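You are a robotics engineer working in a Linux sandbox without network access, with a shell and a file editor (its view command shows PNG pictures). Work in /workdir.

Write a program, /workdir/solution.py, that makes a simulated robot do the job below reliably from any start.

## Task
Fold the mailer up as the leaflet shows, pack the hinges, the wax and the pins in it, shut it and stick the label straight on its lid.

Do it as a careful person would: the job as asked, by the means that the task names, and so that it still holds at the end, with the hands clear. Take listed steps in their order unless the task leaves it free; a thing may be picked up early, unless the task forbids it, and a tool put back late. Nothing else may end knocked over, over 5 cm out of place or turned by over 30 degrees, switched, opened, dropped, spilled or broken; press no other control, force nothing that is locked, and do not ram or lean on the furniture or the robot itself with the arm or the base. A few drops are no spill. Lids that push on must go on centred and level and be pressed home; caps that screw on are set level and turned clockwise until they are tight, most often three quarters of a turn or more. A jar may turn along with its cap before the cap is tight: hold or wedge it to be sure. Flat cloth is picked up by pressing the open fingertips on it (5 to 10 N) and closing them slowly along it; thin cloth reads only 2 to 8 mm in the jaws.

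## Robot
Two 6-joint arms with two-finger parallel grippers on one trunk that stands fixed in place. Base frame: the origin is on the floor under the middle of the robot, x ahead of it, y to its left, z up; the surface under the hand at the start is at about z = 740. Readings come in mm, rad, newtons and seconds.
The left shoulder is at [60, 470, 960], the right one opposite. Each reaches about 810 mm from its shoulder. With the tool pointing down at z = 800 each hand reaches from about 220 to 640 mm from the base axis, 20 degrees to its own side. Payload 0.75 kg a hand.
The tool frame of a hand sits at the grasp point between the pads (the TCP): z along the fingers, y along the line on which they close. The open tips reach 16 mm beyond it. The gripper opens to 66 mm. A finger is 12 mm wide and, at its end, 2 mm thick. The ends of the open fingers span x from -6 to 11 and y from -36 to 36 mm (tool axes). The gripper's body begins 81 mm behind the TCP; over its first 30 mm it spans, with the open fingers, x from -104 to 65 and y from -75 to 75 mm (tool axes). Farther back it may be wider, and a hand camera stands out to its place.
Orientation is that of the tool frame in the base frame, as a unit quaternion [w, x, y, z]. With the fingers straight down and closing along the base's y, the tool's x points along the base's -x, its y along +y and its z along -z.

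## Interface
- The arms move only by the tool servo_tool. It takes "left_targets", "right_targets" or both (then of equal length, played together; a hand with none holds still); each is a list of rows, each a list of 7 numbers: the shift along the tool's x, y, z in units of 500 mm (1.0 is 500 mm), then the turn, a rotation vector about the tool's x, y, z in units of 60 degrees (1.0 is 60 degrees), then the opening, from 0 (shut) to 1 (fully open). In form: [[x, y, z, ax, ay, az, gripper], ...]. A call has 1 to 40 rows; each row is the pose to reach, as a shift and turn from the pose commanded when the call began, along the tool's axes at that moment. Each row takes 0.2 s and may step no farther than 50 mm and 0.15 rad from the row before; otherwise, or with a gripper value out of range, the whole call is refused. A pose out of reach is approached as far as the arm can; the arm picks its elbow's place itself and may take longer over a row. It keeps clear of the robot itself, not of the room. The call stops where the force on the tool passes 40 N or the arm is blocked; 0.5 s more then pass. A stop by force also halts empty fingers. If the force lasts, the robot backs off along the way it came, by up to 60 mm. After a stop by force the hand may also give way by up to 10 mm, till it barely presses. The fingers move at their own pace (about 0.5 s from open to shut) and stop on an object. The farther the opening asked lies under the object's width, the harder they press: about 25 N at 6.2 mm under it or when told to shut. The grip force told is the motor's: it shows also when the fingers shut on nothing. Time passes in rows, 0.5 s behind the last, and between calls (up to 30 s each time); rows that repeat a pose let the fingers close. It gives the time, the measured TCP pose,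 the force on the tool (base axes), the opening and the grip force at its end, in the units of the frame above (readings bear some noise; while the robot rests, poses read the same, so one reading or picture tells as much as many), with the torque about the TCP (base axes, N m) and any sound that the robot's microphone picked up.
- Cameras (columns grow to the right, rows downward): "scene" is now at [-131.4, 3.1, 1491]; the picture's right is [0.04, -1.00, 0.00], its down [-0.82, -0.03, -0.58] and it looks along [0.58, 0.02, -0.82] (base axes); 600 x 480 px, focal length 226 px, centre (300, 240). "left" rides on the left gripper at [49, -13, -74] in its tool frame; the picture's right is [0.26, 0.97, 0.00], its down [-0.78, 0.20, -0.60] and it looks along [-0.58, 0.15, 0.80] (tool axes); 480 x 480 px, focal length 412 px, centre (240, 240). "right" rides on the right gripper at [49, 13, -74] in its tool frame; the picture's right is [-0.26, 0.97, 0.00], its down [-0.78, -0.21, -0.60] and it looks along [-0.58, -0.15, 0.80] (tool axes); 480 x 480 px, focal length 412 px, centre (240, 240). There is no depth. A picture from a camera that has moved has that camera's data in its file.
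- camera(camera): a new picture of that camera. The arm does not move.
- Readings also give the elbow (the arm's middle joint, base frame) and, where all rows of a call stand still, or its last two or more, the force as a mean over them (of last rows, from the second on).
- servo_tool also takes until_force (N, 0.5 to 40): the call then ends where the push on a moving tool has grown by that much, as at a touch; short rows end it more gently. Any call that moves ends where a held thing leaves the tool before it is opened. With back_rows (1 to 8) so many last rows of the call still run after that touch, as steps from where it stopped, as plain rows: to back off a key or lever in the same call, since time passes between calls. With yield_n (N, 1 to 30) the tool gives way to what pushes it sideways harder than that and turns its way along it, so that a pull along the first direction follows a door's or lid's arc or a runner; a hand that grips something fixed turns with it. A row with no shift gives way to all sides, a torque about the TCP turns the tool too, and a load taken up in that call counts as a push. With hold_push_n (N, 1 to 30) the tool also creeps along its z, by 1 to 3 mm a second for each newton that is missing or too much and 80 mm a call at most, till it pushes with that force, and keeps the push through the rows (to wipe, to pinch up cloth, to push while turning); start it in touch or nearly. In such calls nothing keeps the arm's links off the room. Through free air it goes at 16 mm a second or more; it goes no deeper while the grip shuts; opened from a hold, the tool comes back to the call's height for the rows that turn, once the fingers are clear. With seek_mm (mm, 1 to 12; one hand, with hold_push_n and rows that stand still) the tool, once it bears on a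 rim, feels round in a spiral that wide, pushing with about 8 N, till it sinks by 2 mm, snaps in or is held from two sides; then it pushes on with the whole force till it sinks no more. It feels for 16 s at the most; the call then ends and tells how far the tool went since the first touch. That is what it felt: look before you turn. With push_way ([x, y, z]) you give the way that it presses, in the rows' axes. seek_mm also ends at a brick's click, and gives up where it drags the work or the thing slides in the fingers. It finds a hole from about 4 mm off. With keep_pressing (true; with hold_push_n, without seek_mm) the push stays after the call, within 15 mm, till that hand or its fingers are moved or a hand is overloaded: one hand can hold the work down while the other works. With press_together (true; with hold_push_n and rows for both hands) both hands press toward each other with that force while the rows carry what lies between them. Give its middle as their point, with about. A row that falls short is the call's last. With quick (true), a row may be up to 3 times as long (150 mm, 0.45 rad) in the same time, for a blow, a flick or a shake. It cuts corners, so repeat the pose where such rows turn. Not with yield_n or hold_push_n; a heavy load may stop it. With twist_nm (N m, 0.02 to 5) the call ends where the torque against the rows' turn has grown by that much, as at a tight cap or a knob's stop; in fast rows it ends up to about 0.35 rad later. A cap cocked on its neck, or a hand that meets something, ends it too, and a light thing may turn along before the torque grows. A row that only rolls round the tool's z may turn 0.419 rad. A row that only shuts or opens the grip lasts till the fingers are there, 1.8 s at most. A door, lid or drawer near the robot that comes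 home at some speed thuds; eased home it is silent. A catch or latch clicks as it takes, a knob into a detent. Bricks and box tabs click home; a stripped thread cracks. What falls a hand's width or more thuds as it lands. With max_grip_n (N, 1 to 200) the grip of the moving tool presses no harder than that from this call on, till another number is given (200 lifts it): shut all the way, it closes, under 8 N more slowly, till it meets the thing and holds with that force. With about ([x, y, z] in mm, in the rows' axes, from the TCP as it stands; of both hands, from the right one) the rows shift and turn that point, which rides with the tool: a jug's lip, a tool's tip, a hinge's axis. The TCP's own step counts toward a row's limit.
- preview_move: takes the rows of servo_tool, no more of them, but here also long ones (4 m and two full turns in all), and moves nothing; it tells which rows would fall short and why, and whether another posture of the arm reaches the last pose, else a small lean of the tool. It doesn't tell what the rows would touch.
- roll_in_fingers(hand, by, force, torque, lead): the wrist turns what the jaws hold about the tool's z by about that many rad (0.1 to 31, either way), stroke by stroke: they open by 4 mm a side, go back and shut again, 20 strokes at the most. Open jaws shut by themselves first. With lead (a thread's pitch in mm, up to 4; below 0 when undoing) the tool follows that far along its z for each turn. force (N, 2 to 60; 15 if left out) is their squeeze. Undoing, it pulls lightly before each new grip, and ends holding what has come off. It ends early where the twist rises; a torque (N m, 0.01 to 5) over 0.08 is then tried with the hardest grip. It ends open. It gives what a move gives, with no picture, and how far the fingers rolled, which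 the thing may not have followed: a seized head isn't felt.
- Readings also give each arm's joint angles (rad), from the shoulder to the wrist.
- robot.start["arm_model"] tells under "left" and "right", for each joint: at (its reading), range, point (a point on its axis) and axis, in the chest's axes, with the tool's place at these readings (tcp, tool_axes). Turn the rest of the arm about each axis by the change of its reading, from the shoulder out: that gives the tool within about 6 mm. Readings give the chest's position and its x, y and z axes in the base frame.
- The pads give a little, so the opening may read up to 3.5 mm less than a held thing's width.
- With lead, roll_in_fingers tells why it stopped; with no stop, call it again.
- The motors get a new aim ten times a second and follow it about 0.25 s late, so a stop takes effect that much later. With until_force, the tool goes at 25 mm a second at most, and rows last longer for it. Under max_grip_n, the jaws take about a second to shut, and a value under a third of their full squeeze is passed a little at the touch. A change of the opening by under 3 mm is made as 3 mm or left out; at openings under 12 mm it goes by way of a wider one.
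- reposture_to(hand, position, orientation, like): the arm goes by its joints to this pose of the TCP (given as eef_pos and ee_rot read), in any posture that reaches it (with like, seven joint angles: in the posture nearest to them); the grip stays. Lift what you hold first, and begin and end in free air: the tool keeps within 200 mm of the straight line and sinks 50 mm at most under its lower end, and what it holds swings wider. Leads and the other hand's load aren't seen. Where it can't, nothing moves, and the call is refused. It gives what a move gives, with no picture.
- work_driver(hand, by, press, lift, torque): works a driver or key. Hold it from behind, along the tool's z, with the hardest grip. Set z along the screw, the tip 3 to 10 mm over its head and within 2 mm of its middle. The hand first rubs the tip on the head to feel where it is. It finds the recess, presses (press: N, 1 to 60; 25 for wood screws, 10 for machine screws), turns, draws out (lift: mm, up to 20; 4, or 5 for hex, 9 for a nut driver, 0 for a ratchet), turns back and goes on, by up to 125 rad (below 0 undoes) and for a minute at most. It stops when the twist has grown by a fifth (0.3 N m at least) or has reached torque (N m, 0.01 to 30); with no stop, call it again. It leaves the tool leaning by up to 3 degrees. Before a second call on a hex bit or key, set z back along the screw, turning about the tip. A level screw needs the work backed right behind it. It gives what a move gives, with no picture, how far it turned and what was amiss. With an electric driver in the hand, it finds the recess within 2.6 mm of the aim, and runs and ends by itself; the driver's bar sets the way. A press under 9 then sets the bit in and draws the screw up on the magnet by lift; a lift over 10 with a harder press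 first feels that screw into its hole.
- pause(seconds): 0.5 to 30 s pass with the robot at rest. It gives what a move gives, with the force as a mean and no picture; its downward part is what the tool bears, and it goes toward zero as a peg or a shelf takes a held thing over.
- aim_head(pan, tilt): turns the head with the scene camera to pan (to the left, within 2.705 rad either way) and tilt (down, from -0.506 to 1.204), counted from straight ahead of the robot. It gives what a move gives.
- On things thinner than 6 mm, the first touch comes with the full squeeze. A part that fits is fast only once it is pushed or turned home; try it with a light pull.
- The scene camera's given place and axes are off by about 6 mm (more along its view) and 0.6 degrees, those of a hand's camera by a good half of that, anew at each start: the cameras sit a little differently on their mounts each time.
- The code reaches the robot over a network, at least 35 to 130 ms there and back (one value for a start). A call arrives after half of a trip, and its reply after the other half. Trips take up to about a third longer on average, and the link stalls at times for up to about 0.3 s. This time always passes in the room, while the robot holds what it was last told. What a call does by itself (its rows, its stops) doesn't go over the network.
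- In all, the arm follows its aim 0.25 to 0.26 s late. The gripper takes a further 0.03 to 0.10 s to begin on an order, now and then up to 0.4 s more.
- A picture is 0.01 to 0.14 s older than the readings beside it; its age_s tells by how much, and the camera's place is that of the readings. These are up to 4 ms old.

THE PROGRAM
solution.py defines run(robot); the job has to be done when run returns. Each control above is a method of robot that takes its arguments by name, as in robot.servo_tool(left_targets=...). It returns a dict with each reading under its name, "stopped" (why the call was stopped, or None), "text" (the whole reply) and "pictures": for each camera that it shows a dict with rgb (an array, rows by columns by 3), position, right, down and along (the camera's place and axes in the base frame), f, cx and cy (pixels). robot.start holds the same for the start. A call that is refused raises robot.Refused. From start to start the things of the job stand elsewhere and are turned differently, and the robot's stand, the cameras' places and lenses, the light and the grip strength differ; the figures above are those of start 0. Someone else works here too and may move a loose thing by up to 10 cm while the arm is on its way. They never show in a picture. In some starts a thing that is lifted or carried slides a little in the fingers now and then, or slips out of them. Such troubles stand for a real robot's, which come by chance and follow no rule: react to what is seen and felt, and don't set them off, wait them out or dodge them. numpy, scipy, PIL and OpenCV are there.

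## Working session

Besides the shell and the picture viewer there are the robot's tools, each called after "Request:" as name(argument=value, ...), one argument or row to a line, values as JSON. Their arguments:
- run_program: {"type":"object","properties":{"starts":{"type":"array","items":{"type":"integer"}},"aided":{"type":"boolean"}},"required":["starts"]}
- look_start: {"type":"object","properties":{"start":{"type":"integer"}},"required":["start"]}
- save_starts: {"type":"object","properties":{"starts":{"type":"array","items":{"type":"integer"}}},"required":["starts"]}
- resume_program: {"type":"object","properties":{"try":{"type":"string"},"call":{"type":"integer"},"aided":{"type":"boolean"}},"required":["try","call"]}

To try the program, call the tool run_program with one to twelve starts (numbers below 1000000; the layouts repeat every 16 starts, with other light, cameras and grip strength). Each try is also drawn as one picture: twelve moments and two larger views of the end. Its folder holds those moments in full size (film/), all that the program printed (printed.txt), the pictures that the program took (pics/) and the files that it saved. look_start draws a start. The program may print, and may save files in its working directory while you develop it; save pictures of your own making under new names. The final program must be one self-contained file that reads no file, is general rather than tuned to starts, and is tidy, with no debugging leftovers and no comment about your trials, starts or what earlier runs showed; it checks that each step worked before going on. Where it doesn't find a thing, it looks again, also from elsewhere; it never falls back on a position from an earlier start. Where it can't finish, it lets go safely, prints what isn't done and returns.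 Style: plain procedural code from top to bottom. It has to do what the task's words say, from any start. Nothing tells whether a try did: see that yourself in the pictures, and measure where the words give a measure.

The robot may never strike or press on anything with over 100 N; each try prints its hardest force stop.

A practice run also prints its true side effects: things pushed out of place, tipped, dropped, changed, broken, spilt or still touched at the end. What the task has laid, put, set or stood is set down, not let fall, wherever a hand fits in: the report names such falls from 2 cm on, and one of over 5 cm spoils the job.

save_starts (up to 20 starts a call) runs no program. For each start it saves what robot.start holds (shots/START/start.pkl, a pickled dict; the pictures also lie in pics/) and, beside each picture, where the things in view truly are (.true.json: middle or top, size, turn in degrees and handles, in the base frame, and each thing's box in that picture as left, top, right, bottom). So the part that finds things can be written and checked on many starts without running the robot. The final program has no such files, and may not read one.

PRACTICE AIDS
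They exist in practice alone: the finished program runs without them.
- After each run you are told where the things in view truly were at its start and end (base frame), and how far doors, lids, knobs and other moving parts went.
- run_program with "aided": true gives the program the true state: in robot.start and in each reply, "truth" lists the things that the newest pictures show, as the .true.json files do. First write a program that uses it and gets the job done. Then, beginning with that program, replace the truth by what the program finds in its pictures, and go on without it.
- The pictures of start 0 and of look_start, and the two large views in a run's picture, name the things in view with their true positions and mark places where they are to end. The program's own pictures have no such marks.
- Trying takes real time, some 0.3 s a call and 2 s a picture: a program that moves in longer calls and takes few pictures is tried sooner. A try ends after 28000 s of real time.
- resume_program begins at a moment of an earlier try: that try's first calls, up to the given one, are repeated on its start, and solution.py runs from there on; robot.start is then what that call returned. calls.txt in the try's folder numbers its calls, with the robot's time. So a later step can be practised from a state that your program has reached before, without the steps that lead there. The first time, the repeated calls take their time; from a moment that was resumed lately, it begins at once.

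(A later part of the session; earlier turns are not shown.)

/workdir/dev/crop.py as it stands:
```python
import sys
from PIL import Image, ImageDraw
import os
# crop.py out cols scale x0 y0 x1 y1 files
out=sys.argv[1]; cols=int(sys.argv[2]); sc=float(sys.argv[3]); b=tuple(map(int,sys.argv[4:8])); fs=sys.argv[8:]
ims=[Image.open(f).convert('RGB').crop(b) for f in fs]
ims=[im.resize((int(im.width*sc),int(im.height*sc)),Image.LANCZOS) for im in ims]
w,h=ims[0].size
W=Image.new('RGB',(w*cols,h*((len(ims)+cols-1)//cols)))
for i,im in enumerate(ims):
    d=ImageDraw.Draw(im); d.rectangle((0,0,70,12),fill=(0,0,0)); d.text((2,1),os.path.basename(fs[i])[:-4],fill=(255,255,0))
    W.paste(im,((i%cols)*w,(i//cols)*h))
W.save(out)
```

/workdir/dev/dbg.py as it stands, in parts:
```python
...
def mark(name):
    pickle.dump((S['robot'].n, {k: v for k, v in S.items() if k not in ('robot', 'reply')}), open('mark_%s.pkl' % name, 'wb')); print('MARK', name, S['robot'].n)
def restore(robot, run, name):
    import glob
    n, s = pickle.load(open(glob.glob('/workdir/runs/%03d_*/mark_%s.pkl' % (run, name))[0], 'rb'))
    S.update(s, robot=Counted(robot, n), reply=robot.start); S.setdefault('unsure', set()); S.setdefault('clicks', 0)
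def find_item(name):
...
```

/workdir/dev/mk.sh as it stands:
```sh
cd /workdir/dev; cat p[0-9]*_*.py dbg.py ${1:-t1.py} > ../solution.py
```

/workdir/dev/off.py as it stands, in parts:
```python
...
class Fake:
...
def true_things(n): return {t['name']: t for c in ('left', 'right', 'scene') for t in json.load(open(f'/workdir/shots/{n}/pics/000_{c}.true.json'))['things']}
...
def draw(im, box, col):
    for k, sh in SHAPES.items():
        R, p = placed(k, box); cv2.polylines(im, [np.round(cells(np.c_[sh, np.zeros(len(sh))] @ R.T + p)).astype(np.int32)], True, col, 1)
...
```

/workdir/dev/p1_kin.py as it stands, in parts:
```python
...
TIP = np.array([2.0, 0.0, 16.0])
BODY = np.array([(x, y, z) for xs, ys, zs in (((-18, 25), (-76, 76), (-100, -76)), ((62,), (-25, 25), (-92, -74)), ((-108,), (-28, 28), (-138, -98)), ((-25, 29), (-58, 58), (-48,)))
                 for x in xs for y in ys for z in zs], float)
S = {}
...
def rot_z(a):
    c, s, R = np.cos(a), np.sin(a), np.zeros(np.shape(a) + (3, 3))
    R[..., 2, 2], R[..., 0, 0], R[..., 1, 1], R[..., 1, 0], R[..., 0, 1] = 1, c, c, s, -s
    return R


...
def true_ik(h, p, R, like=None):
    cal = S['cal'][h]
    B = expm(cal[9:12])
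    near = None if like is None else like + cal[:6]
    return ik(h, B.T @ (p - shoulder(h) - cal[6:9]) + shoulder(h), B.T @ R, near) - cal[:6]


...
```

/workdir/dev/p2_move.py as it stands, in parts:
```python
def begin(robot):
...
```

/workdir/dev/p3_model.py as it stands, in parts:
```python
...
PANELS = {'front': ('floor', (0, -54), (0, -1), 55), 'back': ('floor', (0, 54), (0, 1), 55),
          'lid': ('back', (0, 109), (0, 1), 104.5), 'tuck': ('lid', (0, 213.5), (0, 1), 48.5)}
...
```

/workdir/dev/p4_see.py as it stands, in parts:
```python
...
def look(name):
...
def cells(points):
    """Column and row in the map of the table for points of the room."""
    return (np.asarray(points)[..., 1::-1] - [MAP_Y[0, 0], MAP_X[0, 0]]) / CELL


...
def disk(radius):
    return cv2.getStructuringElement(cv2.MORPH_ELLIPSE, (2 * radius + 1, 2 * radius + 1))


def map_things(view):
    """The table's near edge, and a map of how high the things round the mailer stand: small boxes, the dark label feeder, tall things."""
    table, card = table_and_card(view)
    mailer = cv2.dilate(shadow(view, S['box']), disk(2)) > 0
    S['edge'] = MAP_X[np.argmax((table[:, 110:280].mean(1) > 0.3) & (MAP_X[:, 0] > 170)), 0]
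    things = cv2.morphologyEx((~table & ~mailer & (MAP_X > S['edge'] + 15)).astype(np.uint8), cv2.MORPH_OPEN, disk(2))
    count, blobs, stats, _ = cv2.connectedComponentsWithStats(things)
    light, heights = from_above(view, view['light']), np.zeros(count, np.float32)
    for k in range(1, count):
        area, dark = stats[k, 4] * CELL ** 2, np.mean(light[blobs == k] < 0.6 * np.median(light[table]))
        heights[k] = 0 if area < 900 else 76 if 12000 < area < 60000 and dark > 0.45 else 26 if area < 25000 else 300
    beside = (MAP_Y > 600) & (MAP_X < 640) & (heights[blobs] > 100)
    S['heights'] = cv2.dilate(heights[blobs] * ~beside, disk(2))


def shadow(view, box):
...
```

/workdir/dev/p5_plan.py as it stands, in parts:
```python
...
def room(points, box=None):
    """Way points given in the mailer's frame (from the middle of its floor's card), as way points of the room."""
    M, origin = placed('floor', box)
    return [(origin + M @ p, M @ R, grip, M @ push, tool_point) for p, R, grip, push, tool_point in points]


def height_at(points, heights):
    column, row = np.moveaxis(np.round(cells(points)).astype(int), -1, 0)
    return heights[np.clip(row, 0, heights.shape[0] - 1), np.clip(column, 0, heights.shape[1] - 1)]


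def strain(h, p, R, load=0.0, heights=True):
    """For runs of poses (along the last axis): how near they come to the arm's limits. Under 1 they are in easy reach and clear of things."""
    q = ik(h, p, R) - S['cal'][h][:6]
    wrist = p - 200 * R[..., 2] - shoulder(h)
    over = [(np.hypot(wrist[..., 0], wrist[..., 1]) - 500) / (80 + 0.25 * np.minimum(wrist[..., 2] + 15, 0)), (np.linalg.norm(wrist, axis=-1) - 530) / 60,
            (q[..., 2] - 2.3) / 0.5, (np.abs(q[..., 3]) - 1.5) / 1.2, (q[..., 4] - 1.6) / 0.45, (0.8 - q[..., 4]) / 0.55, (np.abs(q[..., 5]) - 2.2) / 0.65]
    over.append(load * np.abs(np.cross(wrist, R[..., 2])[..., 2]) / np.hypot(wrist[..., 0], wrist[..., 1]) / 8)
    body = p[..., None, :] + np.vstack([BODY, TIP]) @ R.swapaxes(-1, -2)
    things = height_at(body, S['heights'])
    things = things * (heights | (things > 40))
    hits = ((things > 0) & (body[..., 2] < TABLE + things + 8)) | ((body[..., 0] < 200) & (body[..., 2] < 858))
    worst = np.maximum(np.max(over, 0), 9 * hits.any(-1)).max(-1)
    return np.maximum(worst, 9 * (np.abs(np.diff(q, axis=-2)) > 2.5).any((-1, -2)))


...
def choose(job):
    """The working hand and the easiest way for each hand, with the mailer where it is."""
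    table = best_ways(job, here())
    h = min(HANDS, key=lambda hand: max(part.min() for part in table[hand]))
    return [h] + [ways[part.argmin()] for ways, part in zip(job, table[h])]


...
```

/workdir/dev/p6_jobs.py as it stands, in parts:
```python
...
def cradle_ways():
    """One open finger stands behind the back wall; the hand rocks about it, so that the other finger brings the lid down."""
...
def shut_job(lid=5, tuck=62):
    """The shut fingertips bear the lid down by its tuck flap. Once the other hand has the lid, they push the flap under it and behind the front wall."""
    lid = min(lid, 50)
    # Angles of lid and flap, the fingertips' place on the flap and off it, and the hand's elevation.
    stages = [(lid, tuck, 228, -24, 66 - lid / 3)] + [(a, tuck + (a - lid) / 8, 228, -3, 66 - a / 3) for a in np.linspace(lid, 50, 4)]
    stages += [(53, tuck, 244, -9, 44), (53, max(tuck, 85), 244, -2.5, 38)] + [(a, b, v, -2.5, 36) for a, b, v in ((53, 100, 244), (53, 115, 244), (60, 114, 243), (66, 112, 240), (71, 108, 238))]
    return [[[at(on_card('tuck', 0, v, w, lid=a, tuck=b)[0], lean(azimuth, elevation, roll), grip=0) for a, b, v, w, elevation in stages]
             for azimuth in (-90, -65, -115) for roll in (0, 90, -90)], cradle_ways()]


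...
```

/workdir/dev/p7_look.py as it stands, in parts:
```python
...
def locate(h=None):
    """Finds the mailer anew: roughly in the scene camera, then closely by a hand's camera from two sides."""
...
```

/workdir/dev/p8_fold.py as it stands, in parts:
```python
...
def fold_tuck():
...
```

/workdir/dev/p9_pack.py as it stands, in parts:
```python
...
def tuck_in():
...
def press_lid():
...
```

Request:
resume_program(
  try="077_start7",
  call=809,
  aided=true,
)

```text
start 7: the program crashed; ended at 2035 s after 71 calls; force stops 1, the hardest at 40 N; side effects: parcel back is still touched; parcel lid is still touched; parcel flap is still touched; picture: runs/078_start7/film.png
truly, at the start (base frame, mm): mailer middle [365.0, 29.0, 741.0], turned -107.0 degrees; hinges middle [320.0, 397.0, 753.0], turned -41.0 degrees; mailer inside top [369.0, 28.0, 743.0], turned -107.0 degrees; wax middle [482.0, 465.0, 750.0], turned -83.0 degrees; pins middle [619.0, 186.0, 752.0], turned 80.0 degrees; label middle [417.0, -301.0, 815.0], turned -75.0 degrees; mailer left inner wall middle [420.0, 207.0, 741.0], turned to 0.0 degrees (shut 90.0, open 0.0); mailer left wall top middle [411.0, 179.0, 741.0], turned to 0.0 degrees (shut 90.0, open 0.0); mailer left front ear middle [324.0, 166.0, 741.0], turned to -0.0 degrees (shut 90.0, open 0.0); mailer left outer wall middle [402.0, 149.0, 741.0], turned to -0.0 degrees (shut 90.0, open 0.0); mailer right front ear middle [253.0, -61.0, 741.0], turned to -0.0 degrees (shut 90.0, open 0.0); mailer right outer wall middle [327.0, -92.0, 741.0], turned to -0.0 degrees (shut 90.0, open 0.0); mailer front wall middle [287.0, 53.0, 741.0], turned to 0.0 degrees (shut 90.0, open 0.0); mailer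 right wall top middle [318.0, -121.0, 741.0], turned to 0.0 degrees (shut 90.0, open 0.0); mailer left back ear middle [477.0, 118.0, 741.0], turned to 0.0 degrees (shut 90.0, open 0.0); mailer right inner wall middle [309.0, -150.0, 741.0], turned to 0.0 degrees (shut 90.0, open 0.0)
truly, at the end (base frame, mm): mailer middle [409.0, -18.0, 741.0], turned 45.0 degrees; hinges middle [364.0, -61.0, 756.0], turned -45.0 degrees; mailer inside top [406.0, -16.0, 743.0], turned 45.0 degrees; wax middle [399.0, -18.0, 753.0], turned -43.0 degrees; pins middle [439.0, 27.0, 755.0], turned 146.0 degrees; label middle [418.0, -300.0, 815.0], turned -75.0 degrees; mailer tuck flap middle [450.0, -59.0, 820.0], turned to 76.4 degrees (shut 90.0, open 0.0); mailer lid middle [406.0, -15.0, 818.0], turned to 64.7 degrees (shut 90.0, open 0.0); mailer back wall middle [371.0, 19.0, 769.0], turned to 91.4 degrees (shut 90.0, open 0.0); mailer front wall middle [447.0, -57.0, 769.0], turned to 89.5 degrees (shut 90.0, open 0.0); mailer right lid wing middle [474.0, 41.0, 800.0], turned to 88.1 degrees (shut 90.0, open 0.0); mailer right wall top middle [476.0, 49.0, 797.0], turned to 89.7 degrees (shut 90.0, open 0.0); mailer right inner wall middle [474.0, 46.0, 770.0], turned to 89.6 degrees (shut 90.0, open 0.0); mailer left lid wing middle [350.0, -83.0, 800.0], turned to 88.1 degrees (shut 90.0, open 0.0); mailer right outer wall middle [479.0, 51.0, 769.0], turned to 89.5 degrees (shut 90.0, open 0.0); mailer left wall top middle [342.0, -86.0, 797.0], turned to 90.4 degrees (shut 90.0, open 0.0)
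truly, parts that move: mailer left inner wall turns from 90 (shut) to 0 (open) degrees: 0 at the start, 0 to 88.8 on the way, 88.8 at the end; mailer left wall top turns from 90 (shut) to 0 (open) degrees: 0 at the start, 0 to 90.7 on the way, 90.4 at the end; mailer left front ear turns from 90 (shut) to 0 (open) degrees: -0 at the start, -0 to 89.5 on the way, 89.5 at the end; mailer left outer wall turns from 90 (shut) to 0 (open) degrees: -0 at the start, -0 to 89.5 on the way, 89.5 at the end; mailer right front ear turns from 90 (shut) to 0 (open) degrees: -0 at the start, -0 to 89.5 on the way, 89.5 at the end; mailer right outer wall turns from 90 (shut) to 0 (open) degrees: -0 at the start, -0 to 89.5 on the way, 89.5 at the end; mailer front wall turns from 90 (shut) to 0 (open) degrees: 0 at the start, 0 to 90.1 on the way, 89.5 at the end; mailer right wall top turns from 90 (shut) to 0 (open) degrees: 0 at the start, 0 to 89.7 on the way, 89.7 at the end
 [1.4 4.  0.2] 214 0.9 0.62
end 2.0 N r e [-4  2 -4] F [1 1 5] g 2 20 (408 -20 45 t0) lid:-42 tuck:111
end 2.0 N r e [-2  0  1] F [-6  0  8] g 2 21 (411 -21 45 t0) lid:15 tuck:61
(412 -20 45 t0) tuck:63
seen [2.  3.6 0.4] 252 0.79 0.5
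seen [1.9 3.8 0.3] 103 0.6 0.43
MARK tuck 843
0 r e [-1  2  0] F [1 0 3] g 0 26 (412 -20 45 t0) lid:34 tuck:68
1 r e [0 1 0] F [ 0 -1  4] g 0 26 (412 -20 45 t0) lid:50 tuck:69
end 0.0 N r e [0 1 0] F [ 0 -1  4] g 0 26 (412 -20 45 t0) lid:50 tuck:69
cradle l e [2 1 0] F [0 6 3] g 66 0 (412 -20 45 t0) lid:51 tuck:69
0 r e [ 0 -2 -3] F [ 2 -2  2] g 0 26 (413 -20 45 t0) lid:53 tuck:85
0 l e [ 0  0 -1] F [1 5 2] g 66 0 (413 -20 45 t0) lid:53 tuck:85
[-0.8  0.1  1. ] [-0.4 -0.8 -0.5]
1 r e [ 1 -5  2] F [ 1 -4 13] g 0 26 (411 -18 45 t0) lid:53 tuck:87
1 l e [ 0  0 -1] F [0 5 1] g 66 0 (411 -18 45 t0) lid:53 tuck:87
[-0.3  0.7  0.1] [-0.1  0.1  0.3]
2 r e [  1 -11   2] F [ -2 -10  19] g 0 26 (410 -18 45 t0) lid:54 tuck:88
2 l e [ 0  0 -1] F [0 3 0] g 66 0 (410 -18 45 t0) lid:54 tuck:88
[ 3.1  5.5 -5.7] [1.  3.8 3.2]
3 r e [ 4 -8  9] F [-12  -7  27] g 0 26 (410 -17 45 t0) lid:58 tuck:88
3 l e [0 1 1] F [1 7 5] g 65 0 (410 -17 45 t0) lid:58 tuck:88
[ 4.7  7.  -9.7] [-0.2 -0.9 -0.6]
STOP stopped in row 1 (right hand): the force on the tool passed its limit at 40 N (the readings are from after the stop); the commanded pose is now the measured one []
Traceback (most recent call last):
  File "solution.py", line 1421, in run
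    tuck_in()
    ~~~~~~~^^
  File "solution.py", line 1353, in tuck_in
    firmly({h: point, g: rest}, tries=4 if k == 2 else 2)
    ~~~~~~^^^^^^^^^^^^^^^^^^^^^^^^^^^^^^^^^^^^^^^^^^^^^^^
  File "solution.py", line 1107, in firmly
    together({h: [with_push(goals[h], pushes[h])] for h in goals}, step=5)
    ~~~~~~~~^^^^^^^^^^^^^^^^^^^^^^^^^^^^^^^^^^^^^^^^^^^^^^^^^^^^^^^^^^^^^^
  File "solution.py", line 237, in together
    return play({h: trace(h, points[h], step) for h in points})
  File "solution.py", line 220, in play
    return halted(rows, reply)
  File "solution.py", line 232, in halted
    raise Bumped(reply['stopped'])
<run_path>.Bumped: stopped in row 1 (right hand): the force on the tool passed its limit at 40 N (the readings are from after the stop); the commanded pose is now the measured one
```

```bash
cd /workdir; f=$(ls runs/078_start7/pics/*scene.png | tail -4); python dev/crop.py m.png 2 2.5 240 130 480 310 $f
```

```text
(no output)
```

View /workdir/m.png

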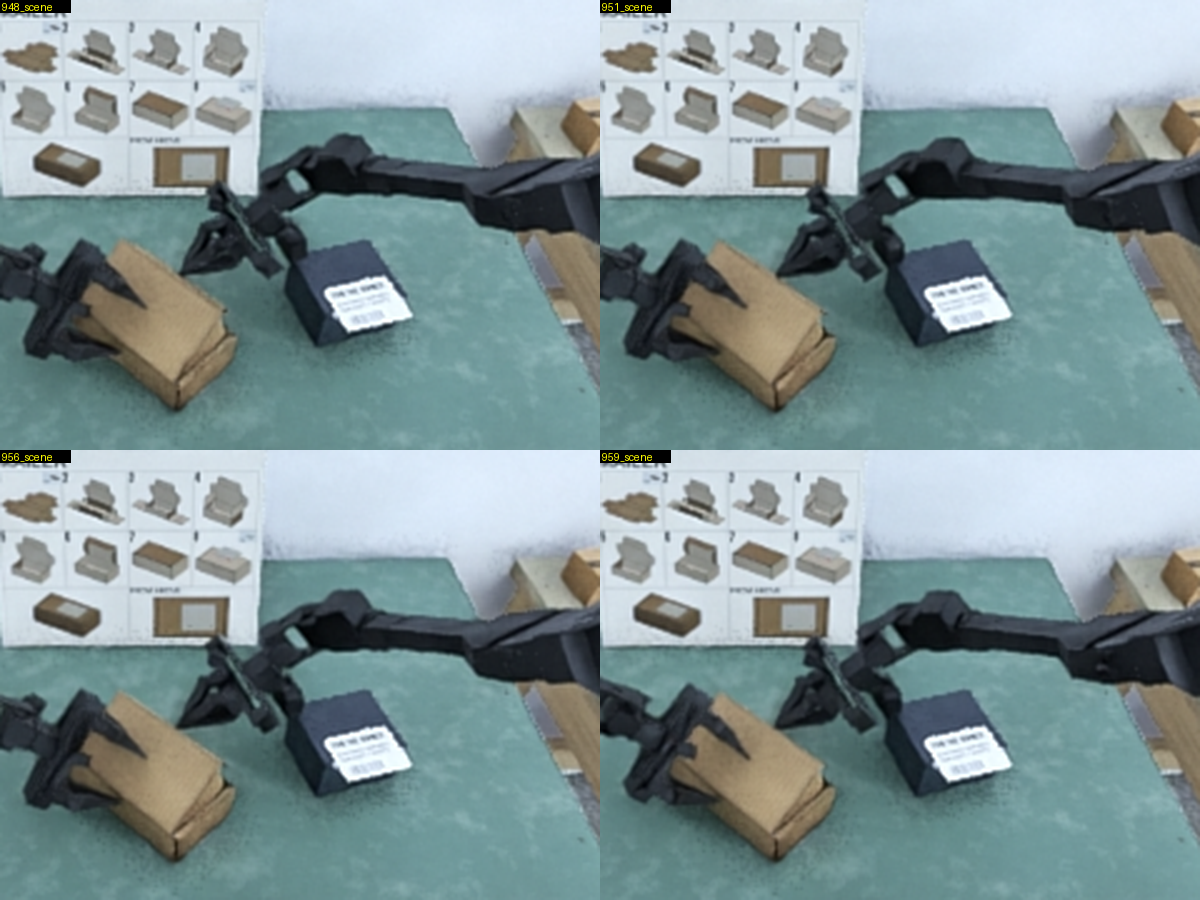

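View /workdir/runs/078_start7/film.png

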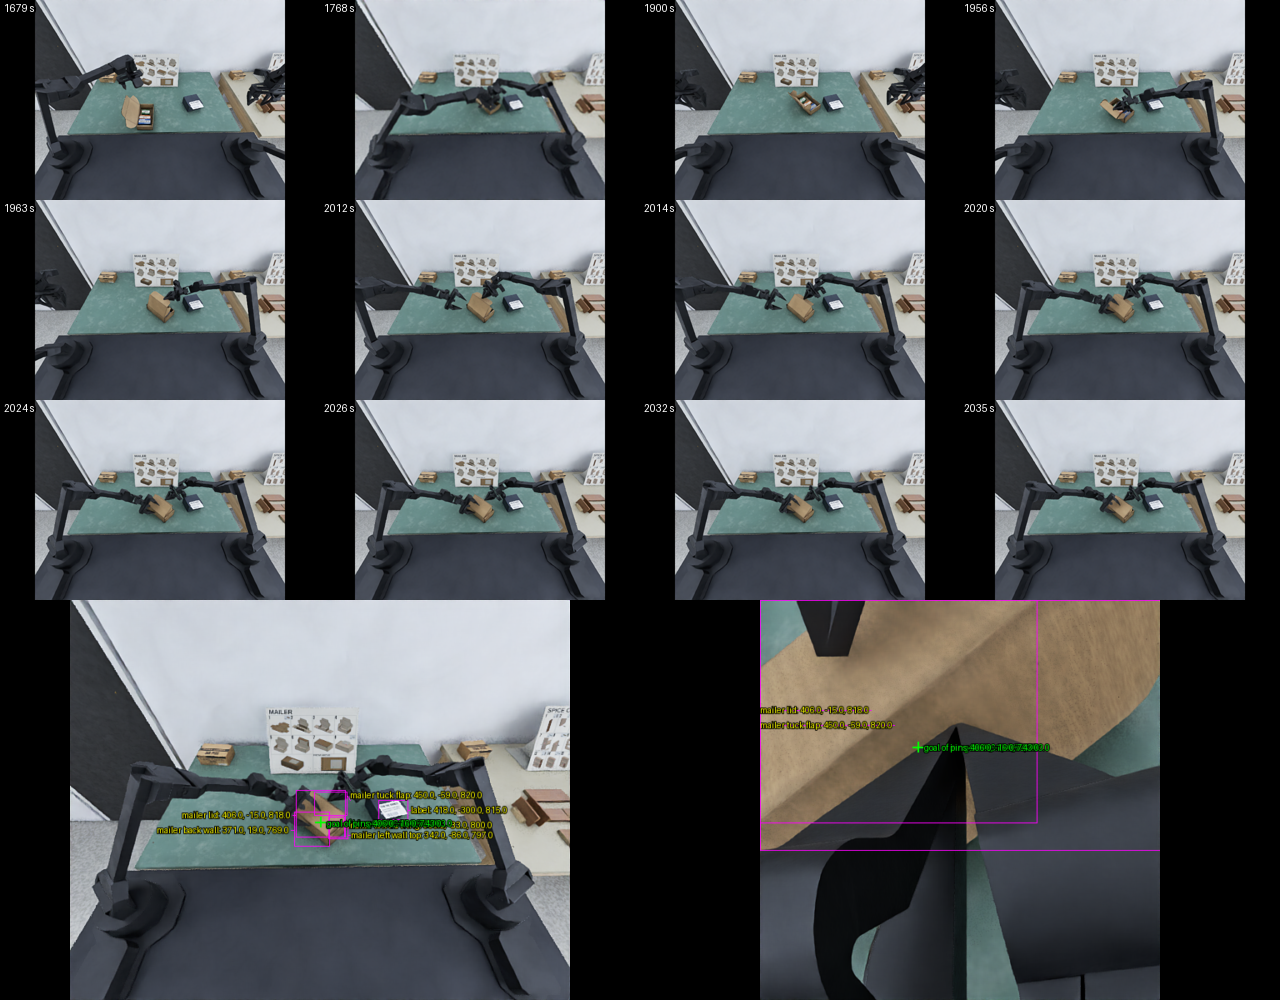

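```bash
cd /workdir; python - <<'E'
s=open('dev/p4_see.py').read()
s=s.replace("    S['heights'] = cv2.dilate(heights[blobs] * ~beside, disk(2))\n","""    S['heights'] = cv2.dilate(heights[blobs] * ~beside, disk(2))
    S['bulk'] = np.maximum(S['heights'], cv2.dilate(S['heights'] * (S['heights'] > 40), disk(5)))
""")
open('dev/p4_see.py','w').write(s)
s=open('dev/p5_plan.py').read()
s=s.replace("things = height_at(body, S['heights'])","things = height_at(body, S['bulk'])").replace("TABLE + things + 8)) | ((body","TABLE + 1.1 * things + 6)) | ((body")
open('dev/p5_plan.py','w').write(s)
s=open('dev/p1_kin.py').read()
s=s.replace("((-108,), (-28, 28), (-138, -98))","((-108,), (-28, 0, 28), (-138, -98))")
open('dev/p1_kin.py','w').write(s)
s=open('dev/p6_jobs.py').read()
s=s.replace("for azimuth in (-90, -65, -115) for roll in (0, 90, -90)], cradle_ways()]","for azimuth in (-90, -65, -115) for roll in (0, 90, -90, 180)], cradle_ways()]")
open('dev/p6_jobs.py','w').write(s)
s=open('dev/dbg.py').read()
s=s.replace("S.setdefault('clicks', 0)","S.setdefault('clicks', 0); S.setdefault('bulk', np.maximum(S['heights'], cv2.dilate(S['heights'] * (S['heights'] > 40), disk(5))))")
open('dev/dbg.py','w').write(s)
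E
sh dev/mk.sh
```

```text
(no output)
```

Request:
resume_program(
  try="077_start7",
  call=809,
  aided=true,
)

```text
start 7: the program crashed; ended at 2039 s after 74 calls; force stops 1, the hardest at 40 N; side effects: parcel back is still touched; parcel lid is still touched; parcel flap is still touched; picture: runs/079_start7/film.png
truly, at the start (base frame, mm): mailer middle [365.0, 29.0, 741.0], turned -107.0 degrees; hinges middle [320.0, 397.0, 753.0], turned -41.0 degrees; mailer inside top [369.0, 28.0, 743.0], turned -107.0 degrees; wax middle [482.0, 465.0, 750.0], turned -83.0 degrees; pins middle [619.0, 186.0, 752.0], turned 80.0 degrees; label middle [417.0, -301.0, 815.0], turned -75.0 degrees; mailer left inner wall middle [420.0, 207.0, 741.0], turned to 0.0 degrees (shut 90.0, open 0.0); mailer left wall top middle [411.0, 179.0, 741.0], turned to 0.0 degrees (shut 90.0, open 0.0); mailer left front ear middle [324.0, 166.0, 741.0], turned to -0.0 degrees (shut 90.0, open 0.0); mailer left outer wall middle [402.0, 149.0, 741.0], turned to -0.0 degrees (shut 90.0, open 0.0); mailer right front ear middle [253.0, -61.0, 741.0], turned to -0.0 degrees (shut 90.0, open 0.0); mailer right outer wall middle [327.0, -92.0, 741.0], turned to -0.0 degrees (shut 90.0, open 0.0); mailer front wall middle [287.0, 53.0, 741.0], turned to 0.0 degrees (shut 90.0, open 0.0); mailer right wall top middle [318.0, -121.0, 741.0], turned to 0.0 degrees (shut 90.0, open 0.0); mailer left back ear middle [477.0, 118.0, 741.0], turned to 0.0 degrees (shut 90.0, open 0.0); mailer right inner wall middle [309.0, -150.0, 741.0], turned to 0.0 degrees (shut 90.0, open 0.0)
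truly, at the end (base frame, mm): label middle [418.0, -300.0, 815.0], turned -75.0 degrees; mailer tuck flap middle [452.0, -58.0, 813.0], turned to 70.5 degrees (shut 90.0, open 0.0); mailer lid middle [405.0, -14.0, 814.0], turned to 69.1 degrees (shut 90.0, open 0.0); mailer back wall middle [368.0, 20.0, 769.0], turned to 91.4 degrees (shut 90.0, open 0.0); mailer left lid wing middle [350.0, -83.0, 795.0], turned to 88.3 degrees (shut 90.0, open 0.0); mailer left wall top middle [342.0, -86.0, 796.0], turned to 90.5 degrees (shut 90.0, open 0.0); mailer left outer wall middle [340.0, -88.0, 769.0], turned to 89.5 degrees (shut 90.0, open 0.0); label feeder middle [464.0, -288.0, 777.0], turned -75.0 degrees; mailer leaflet middle [804.0, 8.0, 873.0], turned -91.0 degrees
truly, parts that move: mailer left inner wall turns from 90 (shut) to 0 (open) degrees: 0 at the start, 0 to 88.7 on the way, 88.7 at the end; mailer left wall top turns from 90 (shut) to 0 (open) degrees: 0 at the start, 0 to 90.7 on the way, 90.5 at the end; mailer left front ear turns from 90 (shut) to 0 (open) degrees: -0 at the start, -0 to 89.5 on the way, 89.5 at the end; mailer left outer wall turns from 90 (shut) to 0 (open) degrees: -0 at the start, -0 to 89.5 on the way, 89.5 at the end; mailer right front ear turns from 90 (shut) to 0 (open) degrees: -0 at the start, -0 to 89.5 on the way, 89.5 at the end; mailer right outer wall turns from 90 (shut) to 0 (open) degrees: -0 at the start, -0 to 89.5 on the way, 89.5 at the end; mailer front wall turns from 90 (shut) to 0 (open) degrees: 0 at the start, 0 to 90.3 on the way, 89.8 at the end; mailer right wall top turns from 90 (shut) to 0 (open) degrees: 0 at the start, 0 to 89.7 on the way, 89.7 at the end
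15 tuck:61
(409 -19 46 t0) lid:3 tuck:62
seen [1.5 2.4 0. ] 252 0.79 0.64
seen [1.3 2.9 0.1] 93 0.54 0.68
MARK tuck 845
0 r e [0 3 1] F [1 1 4] g 0 26 (409 -19 46 t0) lid:34 tuck:65
1 r e [0 2 1] F [0 0 3] g 0 26 (409 -19 46 t0) lid:50 tuck:67
end 0.0 N r e [0 2 1] F [0 0 3] g 0 26 (409 -19 46 t0) lid:50 tuck:67
cradle l e [2 1 0] F [1 6 4] g 66 0 (409 -20 46 t0) lid:51 tuck:67
0 r e [-1 -2 -2] F [ 2 -2  2] g 0 25 (409 -19 46 t0) lid:53 tuck:84
0 l e [-1  1  0] F [0 4 2] g 66 0 (409 -19 46 t0) lid:53 tuck:84
[-0.   0.3  0.6] [-0.4 -0.9 -0.3]
1 r e [ 0 -4  2] F [-1 -3 12] g 0 26 (408 -17 46 t0) lid:53 tuck:88
1 l e [0 0 0] F [-1  5  1] g 66 0 (408 -17 46 t0) lid:53 tuck:88
[ 0.8  0.8 -0.4] [-0.4 -1.3 -0.4]
2 r e [ 1 -8  2] F [-1 -8 10] g 0 25 (407 -17 46 t0) lid:53 tuck?96
2 l e [-1 -1  0] F [0 7 1] g 66 0 (407 -17 46 t0) lid:53 tuck?96
[ 2.8  4.4 -5. ] [ 0.  -0.5  0.1]
3 r e [ 5 -5  9] F [-11  -4  27] g 0 26 (408 -17 46 t0) lid:58 tuck?96
3 l e [ 0 -1  1] F [1 8 5] g 66 0 (408 -17 46 t0) lid:58 tuck?96
[ 4.9  5.4 -9.3] [-0.6 -2.6 -2.1]
4 r e [ 7 -3 13] F [-10  -4  36] g 0 26 (408 -16 47 t0) lid:65 tuck?96
4 l e [0 0 1] F [1 7 6] g 66 1 (408 -16 47 t0) lid:65 tuck?96
[  5.2   5.3 -11.9] [-0.5 -2.1 -2. ]
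STOP stopped in row 3 (right hand): the force on the tool passed its limit at 40 N (the readings are from after the stop); the commanded pose is now the measured one []
Traceback (most recent call last):
  File "solution.py", line 1422, in run
    tuck_in()
    ~~~~~~~^^
  File "solution.py", line 1354, in tuck_in
    firmly({h: point, g: rest}, tries=4 if k == 2 else 2)
    ~~~~~~^^^^^^^^^^^^^^^^^^^^^^^^^^^^^^^^^^^^^^^^^^^^^^^
  File "solution.py", line 1108, in firmly
    together({h: [with_push(goals[h], pushes[h])] for h in goals}, step=5)
    ~~~~~~~~^^^^^^^^^^^^^^^^^^^^^^^^^^^^^^^^^^^^^^^^^^^^^^^^^^^^^^^^^^^^^^
  File "solution.py", line 237, in together
    return play({h: trace(h, points[h], step) for h in points})
  File "solution.py", line 220, in play
    return halted(rows, reply)
  File "solution.py", line 232, in halted
    raise Bumped(reply['stopped'])
<run_path>.Bumped: stopped in row 3 (right hand): the force on the tool passed its limit at 40 N (the readings are from after the stop); the commanded pose is now the measured one
```

```bash
cd /workdir; cat > dev/c6.py <<'E'
exec(open('/workdir/dev/clr.py').read())
n, s = pickle.load(open('/workdir/runs/079_start7/mark_tuck.pkl', 'rb')); S.update(s)
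h, way, cr = choose(shut_job(S['box']['lid'], S['box']['tuck']))
P = room(way)
for k in (6, 7, 8, 11):
    p, R = P[k][:2]; B = p + BODY @ R.T
    F = (B - [464, -288, 740]) @ rot_z(np.radians(-75))
    print(k, np.degrees(true_ik(h, p, R)), 'x axis', R[:, 0], 'z axis', R[:, 2])
    for i in np.argsort(B[:, 2])[:4]: print('   ', BODY[i], B[i], F[i], height_at(B[i], S['bulk']))
im = np.dstack([S['heights'], S['bulk'], 0 * S['bulk']]).clip(0, 85).astype(np.uint8) * 3
draw(im, S['box'], (255, 255, 255))
Q = np.array([(a * 60, b * 59, 0) for a, b in ((1, 1), (1, -1), (-1, -1), (-1, 1))]) @ rot_z(np.radians(-75)).T + [464, -288, 0]
cv2.polylines(im, [np.round(cells(Q)).astype(np.int32)], True, (0, 0, 255), 1)
for b in B: cv2.circle(im, tuple(np.round(cells(b)).astype(int).tolist()), 1, (255, 0, 255))
Image.fromarray(cv2.resize(im[::-1, ::-1], None, fx=3, fy=3, interpolation=0)).save('/workdir/m2.png')
E
python dev/c6.py; f=$(ls runs/079_start7/pics/*scene.png | tail -4); python dev/crop.py m.png 2 4 290 150 430 260 $f
```

```text
6 [28.9 47.1 73.4 59.6 67.2 67.8] x axis [-0.2  0.6  0.8] z axis [-0.3  0.7 -0.6]
    [-108.  -28.  -98.] [ 479.6 -210.6  819.5] [-70.7  35.1  79.5] 0.0
    [-108.    0.  -98.] [ 505.7 -200.5  819.5] [-73.7  62.9  79.5] 0.0
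    [-108.   28.  -98.] [ 531.9 -190.5  819.5] [-76.6  90.8  79.5] 0.0
    [-108.  -28. -138.] [ 490.9 -240.   844.1] [-39.4  38.4 104.1] 26.0
7 [29.1 47.9 74.3 62.4 67.  65.5] x axis [-0.2  0.5  0.8] z axis [-0.3  0.8 -0.6]
    [-108.  -28.  -98.] [ 474.8 -205.6  809.1] [-76.8  31.8  69.1] 0.0
    [-108.    0.  -98.] [ 500.9 -195.5  809.1] [-79.8  59.6  69.1] 0.0
    [-108.   28.  -98.] [ 527.1 -185.5  809.1] [-82.7  87.5  69.1] 0.0
    [-108.  -28. -138.] [ 486.4 -235.8  832.6] [-44.6  35.2  92.6] 26.0
8 [29.9 47.8 75.  63.  66.1 65.1] x axis [-0.2  0.5  0.8] z axis [-0.3  0.8 -0.6]
    [-108.  -28.  -98.] [ 469.5 -200.5  806. ] [-83.1  28.   66. ] 0.0
    [-108.    0.  -98.] [ 495.6 -190.4  806. ] [-86.1  55.8  66. ] 0.0
    [-108.   28.  -98.] [ 521.8 -180.4  806. ] [-89.   83.7  66. ] 0.0
    [-108.  -28. -138.] [ 481.1 -230.7  829.5] [-50.9  31.4  89.5] 26.0
11 [29.  51.1 73.8 63.5 65.8 62.7] x axis [-0.2  0.5  0.8] z axis [-0.3  0.8 -0.6]
    [-108.  -28.  -98.] [ 476.  -206.7  781.8] [-75.5  32.6  41.8] 0.0
    [-108.    0.  -98.] [ 502.1 -196.6  781.8] [-78.4  60.4  41.8] 0.0
    [-108.   28.  -98.] [ 528.2 -186.6  781.8] [-81.4  88.3  41.8] 0.0
    [-108.  -28. -138.] [ 487.6 -236.9  805.3] [-43.3  36.   65.3] 26.0
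```

View /workdir/m2.png

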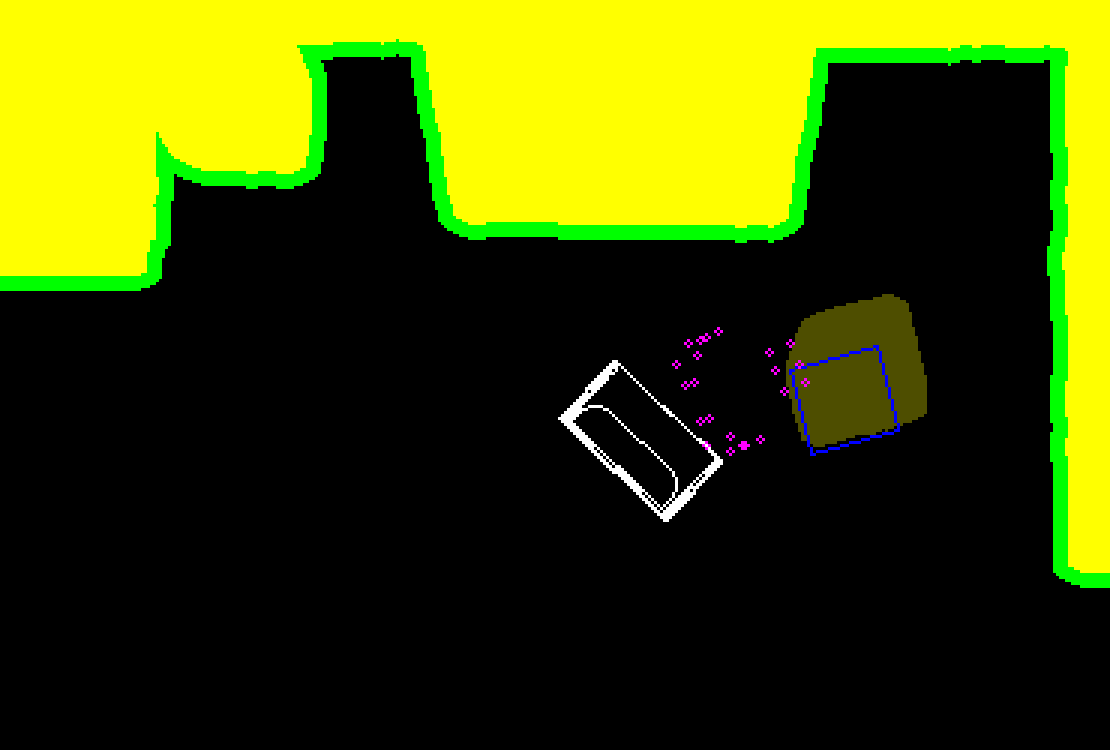

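View /workdir/m.png

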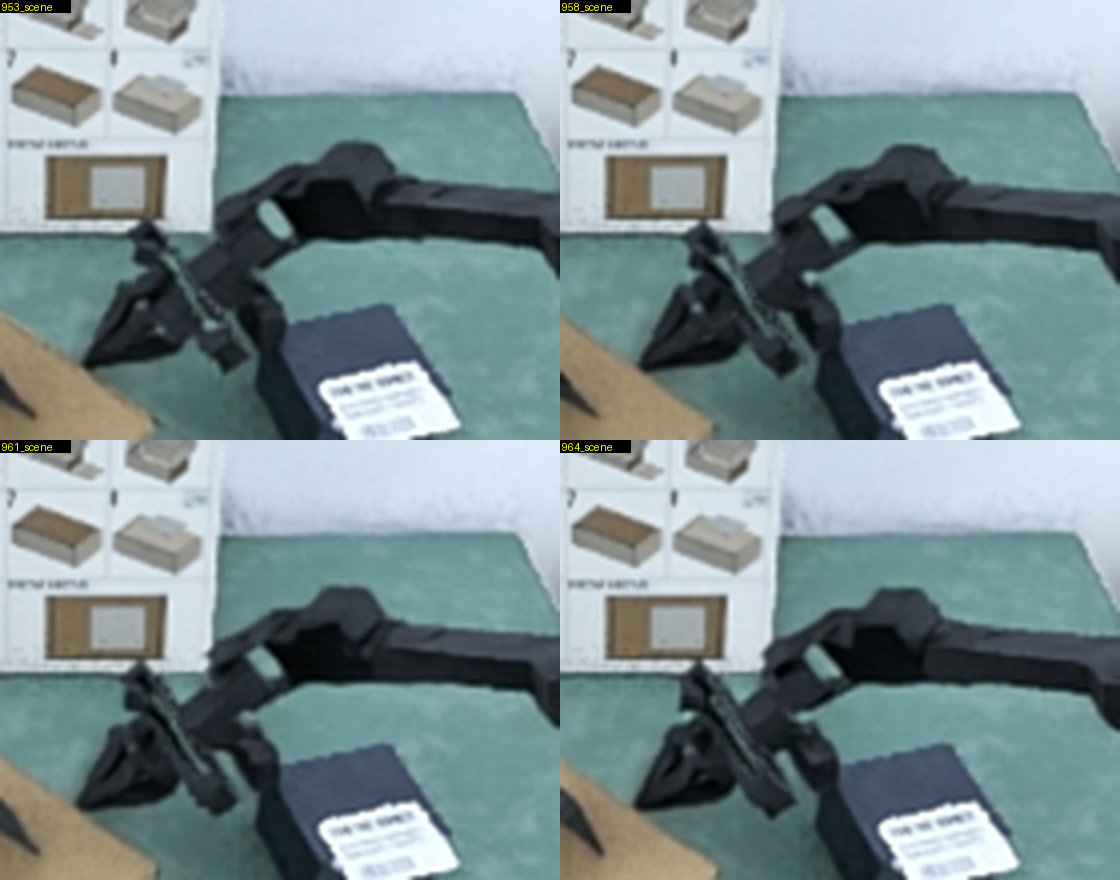

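```bash
cd /workdir; python - <<'E'
s=open('dev/p4_see.py').read()
s=s.replace("< 0.6 * np.median(light[table]))","< 0.8 * np.median(light[table]))").replace("and dark > 0.45 else","and dark > 0.4 else")
open('dev/p4_see.py','w').write(s)
E
cat > dev/t1.py <<'E'
def run(robot):
    restore(robot, 77, 'wings2'); S['only'] = ['lid', 'tuck']
    fold_tuck(); locate()
    mark('tuck')
    tuck_in()
    mark('press')
    if S['box']['lid'] < 65: return
    press_lid()
    mark('label')
E
sh dev/mk.sh; cat > dev/c7.py <<'E'
exec(open('/workdir/dev/off.py').read())
for n in range(16):
    begin(Fake(n)); T = S['T'] = true_things(n); m = T['mailer']
    S['box'] = dict({k: 0.0 for k in PANELS}, x=m['centre'][0], y=m['centre'][1], yaw=np.radians(m['yaw']))
    map_things(look('scene'))
    print(n, [int(height_at(np.array(T[k]['centre']), S['heights'])) for k in ('label', 'hinges', 'wax', 'pins')], end='; ')
E
python dev/c7.py
```

```text
0 [76, 26, 26, 0]; 1 [300, 26, 26, 26]; 2 [300, 26, 26, 0]; 3 [0, 26, 26, 0]; 4 [76, 26, 26, 0]; 5 [300, 26, 26, 0]; 6 [76, 26, 26, 26]; 7 [76, 26, 26, 26]; 8 [300, 26, 26, 0]; 9 [300, 26, 300, 0]; 10 [76, 26, 26, 0]; 11 [76, 26, 26, 26]; 12 [300, 26, 26, 0]; 13 [76, 26, 26, 26]; 14 [300, 26, 26, 0]; 15 [300, 26, 26, 0]; 
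```

Request:
resume_program(
  try="077_start7",
  call=809,
  aided=true,
)

```text
start 7: the program ran to its end; ended at 2087 s after 100 calls; force stops 0; side effects: none; picture: runs/080_start7/film.png
truly, at the start (base frame, mm): mailer middle [365.0, 29.0, 741.0], turned -107.0 degrees; hinges middle [320.0, 397.0, 753.0], turned -41.0 degrees; mailer inside top [369.0, 28.0, 743.0], turned -107.0 degrees; wax middle [482.0, 465.0, 750.0], turned -83.0 degrees; pins middle [619.0, 186.0, 752.0], turned 80.0 degrees; label middle [417.0, -301.0, 815.0], turned -75.0 degrees; mailer left inner wall middle [420.0, 207.0, 741.0], turned to 0.0 degrees (shut 90.0, open 0.0); mailer left wall top middle [411.0, 179.0, 741.0], turned to 0.0 degrees (shut 90.0, open 0.0); mailer left front ear middle [324.0, 166.0, 741.0], turned to -0.0 degrees (shut 90.0, open 0.0); mailer left outer wall middle [402.0, 149.0, 741.0], turned to -0.0 degrees (shut 90.0, open 0.0); mailer right front ear middle [253.0, -61.0, 741.0], turned to -0.0 degrees (shut 90.0, open 0.0); mailer right outer wall middle [327.0, -92.0, 741.0], turned to -0.0 degrees (shut 90.0, open 0.0); mailer front wall middle [287.0, 53.0, 741.0], turned to 0.0 degrees (shut 90.0, open 0.0); mailer right wall top middle [318.0, -121.0, 741.0], turned to 0.0 degrees (shut 90.0, open 0.0); mailer left back ear middle [477.0, 118.0, 741.0], turned to 0.0 degrees (shut 90.0, open 0.0); mailer right inner wall middle [309.0, -150.0, 741.0], turned to 0.0 degrees (shut 90.0, open 0.0)
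truly, at the end (base frame, mm): label middle [418.0, -300.0, 815.0], turned -75.0 degrees; label feeder middle [464.0, -288.0, 777.0], turned -75.0 degrees
truly, parts that move: mailer left inner wall turns from 90 (shut) to 0 (open) degrees: 0 at the start, 0 to 88.7 on the way, 88.7 at the end; mailer left wall top turns from 90 (shut) to 0 (open) degrees: 0 at the start, 0 to 90.7 on the way, 90.5 at the end; mailer left front ear turns from 90 (shut) to 0 (open) degrees: -0 at the start, -0 to 89.5 on the way, 89.5 at the end; mailer left outer wall turns from 90 (shut) to 0 (open) degrees: -0 at the start, -0 to 89.5 on the way, 89.5 at the end; mailer right front ear turns from 90 (shut) to 0 (open) degrees: -0 at the start, -0 to 89.5 on the way, 89.5 at the end; mailer right outer wall turns from 90 (shut) to 0 (open) degrees: -0 at the start, -0 to 89.5 on the way, 89.5 at the end; mailer front wall turns from 90 (shut) to 0 (open) degrees: 0 at the start, 0 to 89.8 on the way, 89.2 at the end; mailer right wall top turns from 90 (shut) to 0 (open) degrees: 0 at the start, 0 to 89.7 on the way, 89.7 at the end
route 5 [410. -15.  45.]
slid 5/5 r e [ 0 -1 -1] F [ 0  0 -1] g 36 0 (411 -16 44 t0) lid?-38 tuck?19
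seen [ 1.9  3.4 -0. ] 168 0.87 0.81
seen [ 1.7  3.2 -0.1] 202 0.89 0.77
end 2.0 N r e [-4  2 -2] F [3 0 4] g 2 20 (408 -18 44 t0) lid:-40 tuck:109
end 2.0 N r e [-2  2  1] F [-8  1  8] g 2 21 (411 -20 45 t0) lid:16 tuck:59
(412 -19 45 t0) lid:3 tuck:62
seen [2.3 3.4 0. ] 225 0.79 0.61
seen [ 2.   3.7 -0.1] 105 0.59 0.62
MARK tuck 845
0 r e [-1  2  0] F [2 0 4] g 0 26 (412 -19 45 t0) lid:35 tuck:67
1 r e [-1  2  1] F [-1 -1  4] g 0 26 (412 -19 45 t0) lid:51 tuck:68
end 0.0 N r e [-1  2  1] F [-1 -1  4] g 0 26 (412 -19 45 t0) lid:51 tuck:68
cradle l e [ 1  1 -1] F [0 7 4] g 66 0 (412 -19 45 t0) lid:51 tuck:68
0 r e [-1 -2 -2] F [-4  0  3] g 0 25 (413 -19 45 t0) lid:53 tuck:84
0 l e [-1  0 -1] F [0 4 0] g 66 0 (413 -19 45 t0) lid:53 tuck:84
[0.1 0.3 0.2] [0.  0.2 0.4]
1 r e [ 0 -3 -1] F [ 3 -2  4] g 0 26 (411 -16 45 t0) lid:54 tuck?91
1 l e [-1  0 -1] F [-1  5  2] g 66 0 (411 -16 45 t0) lid:54 tuck?91
[0.2 0.7 0.1] [0.3 0.9 1.2]
2 r e [ 0 -2 -1] F [ 2 -5  2] g 0 26 (410 -15 45 t0) lid:54 tuck?91
2 l e [-1  1 -1] F [0 5 1] g 66 0 (410 -15 45 t0) lid:54 tuck?91
[0.4 2.7 0.1] [1.  2.3 3.2]
3 r e [1 2 1] F [-4 -3  4] g 0 26 (410 -15 45 t0) lid:57 tuck?91
3 l e [-2  1  3] F [1 9 5] g 66 0 (410 -15 45 t0) lid:57 tuck?91
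[ 0.2  2.5 -0.3] [ 0.2 -1.4 -0.4]
4 r e [ 0  2 -1] F [-6 -2  2] g 0 26 (410 -15 45 t0) lid:64 tuck?91
4 l e [-2  1  1] F [ 0 11  5] g 66 0 (410 -15 45 t0) lid:64 tuck?91
[ 0.2  2.5 -0.3] [ 0.2 -1.4 -0.4]
5 r e [-1  2  0] F [-4 -2  2] g 0 26 (410 -15 45 t0) lid:70 tuck?91
5 l e [-1  1  1] F [-1 11  5] g 66 0 (410 -15 45 t0) lid:70 tuck?91
[ 0.2  2.5 -0.3] [ 0.2 -1.4 -0.4]
down l e [-1  1  0] F [ 0 10  4] g 65 0 (411 -16 45 t0) lid:80 tuck?91
down l e [-1  1  1] F [0 9 4] g 65 0 (412 -17 45 t0) lid:87 tuck?91
(412 -17 45 t0) lid?88 tuck?91
MARK press 895
0 r e [-6  3 -4] F [ 0 -1  2] g 0 26 (412 -17 45 t0) lid:88 tuck?91
1 r e [ -9   0 -11] F [-1  1  2] g 0 26 (412 -17 45 t0) lid:88 tuck?91
2 r e [-8  1 -3] F [-7 -1 18] g 0 26 (412 -16 45 t0) lid:91 tuck?91
end 8.0 N r e [-8  1 -3] F [-7 -1 18] g 0 26 (412 -16 45 t0) lid:91 tuck?91
(412 -16 45 t0) lid?91 tuck?91
MARK label 909
```

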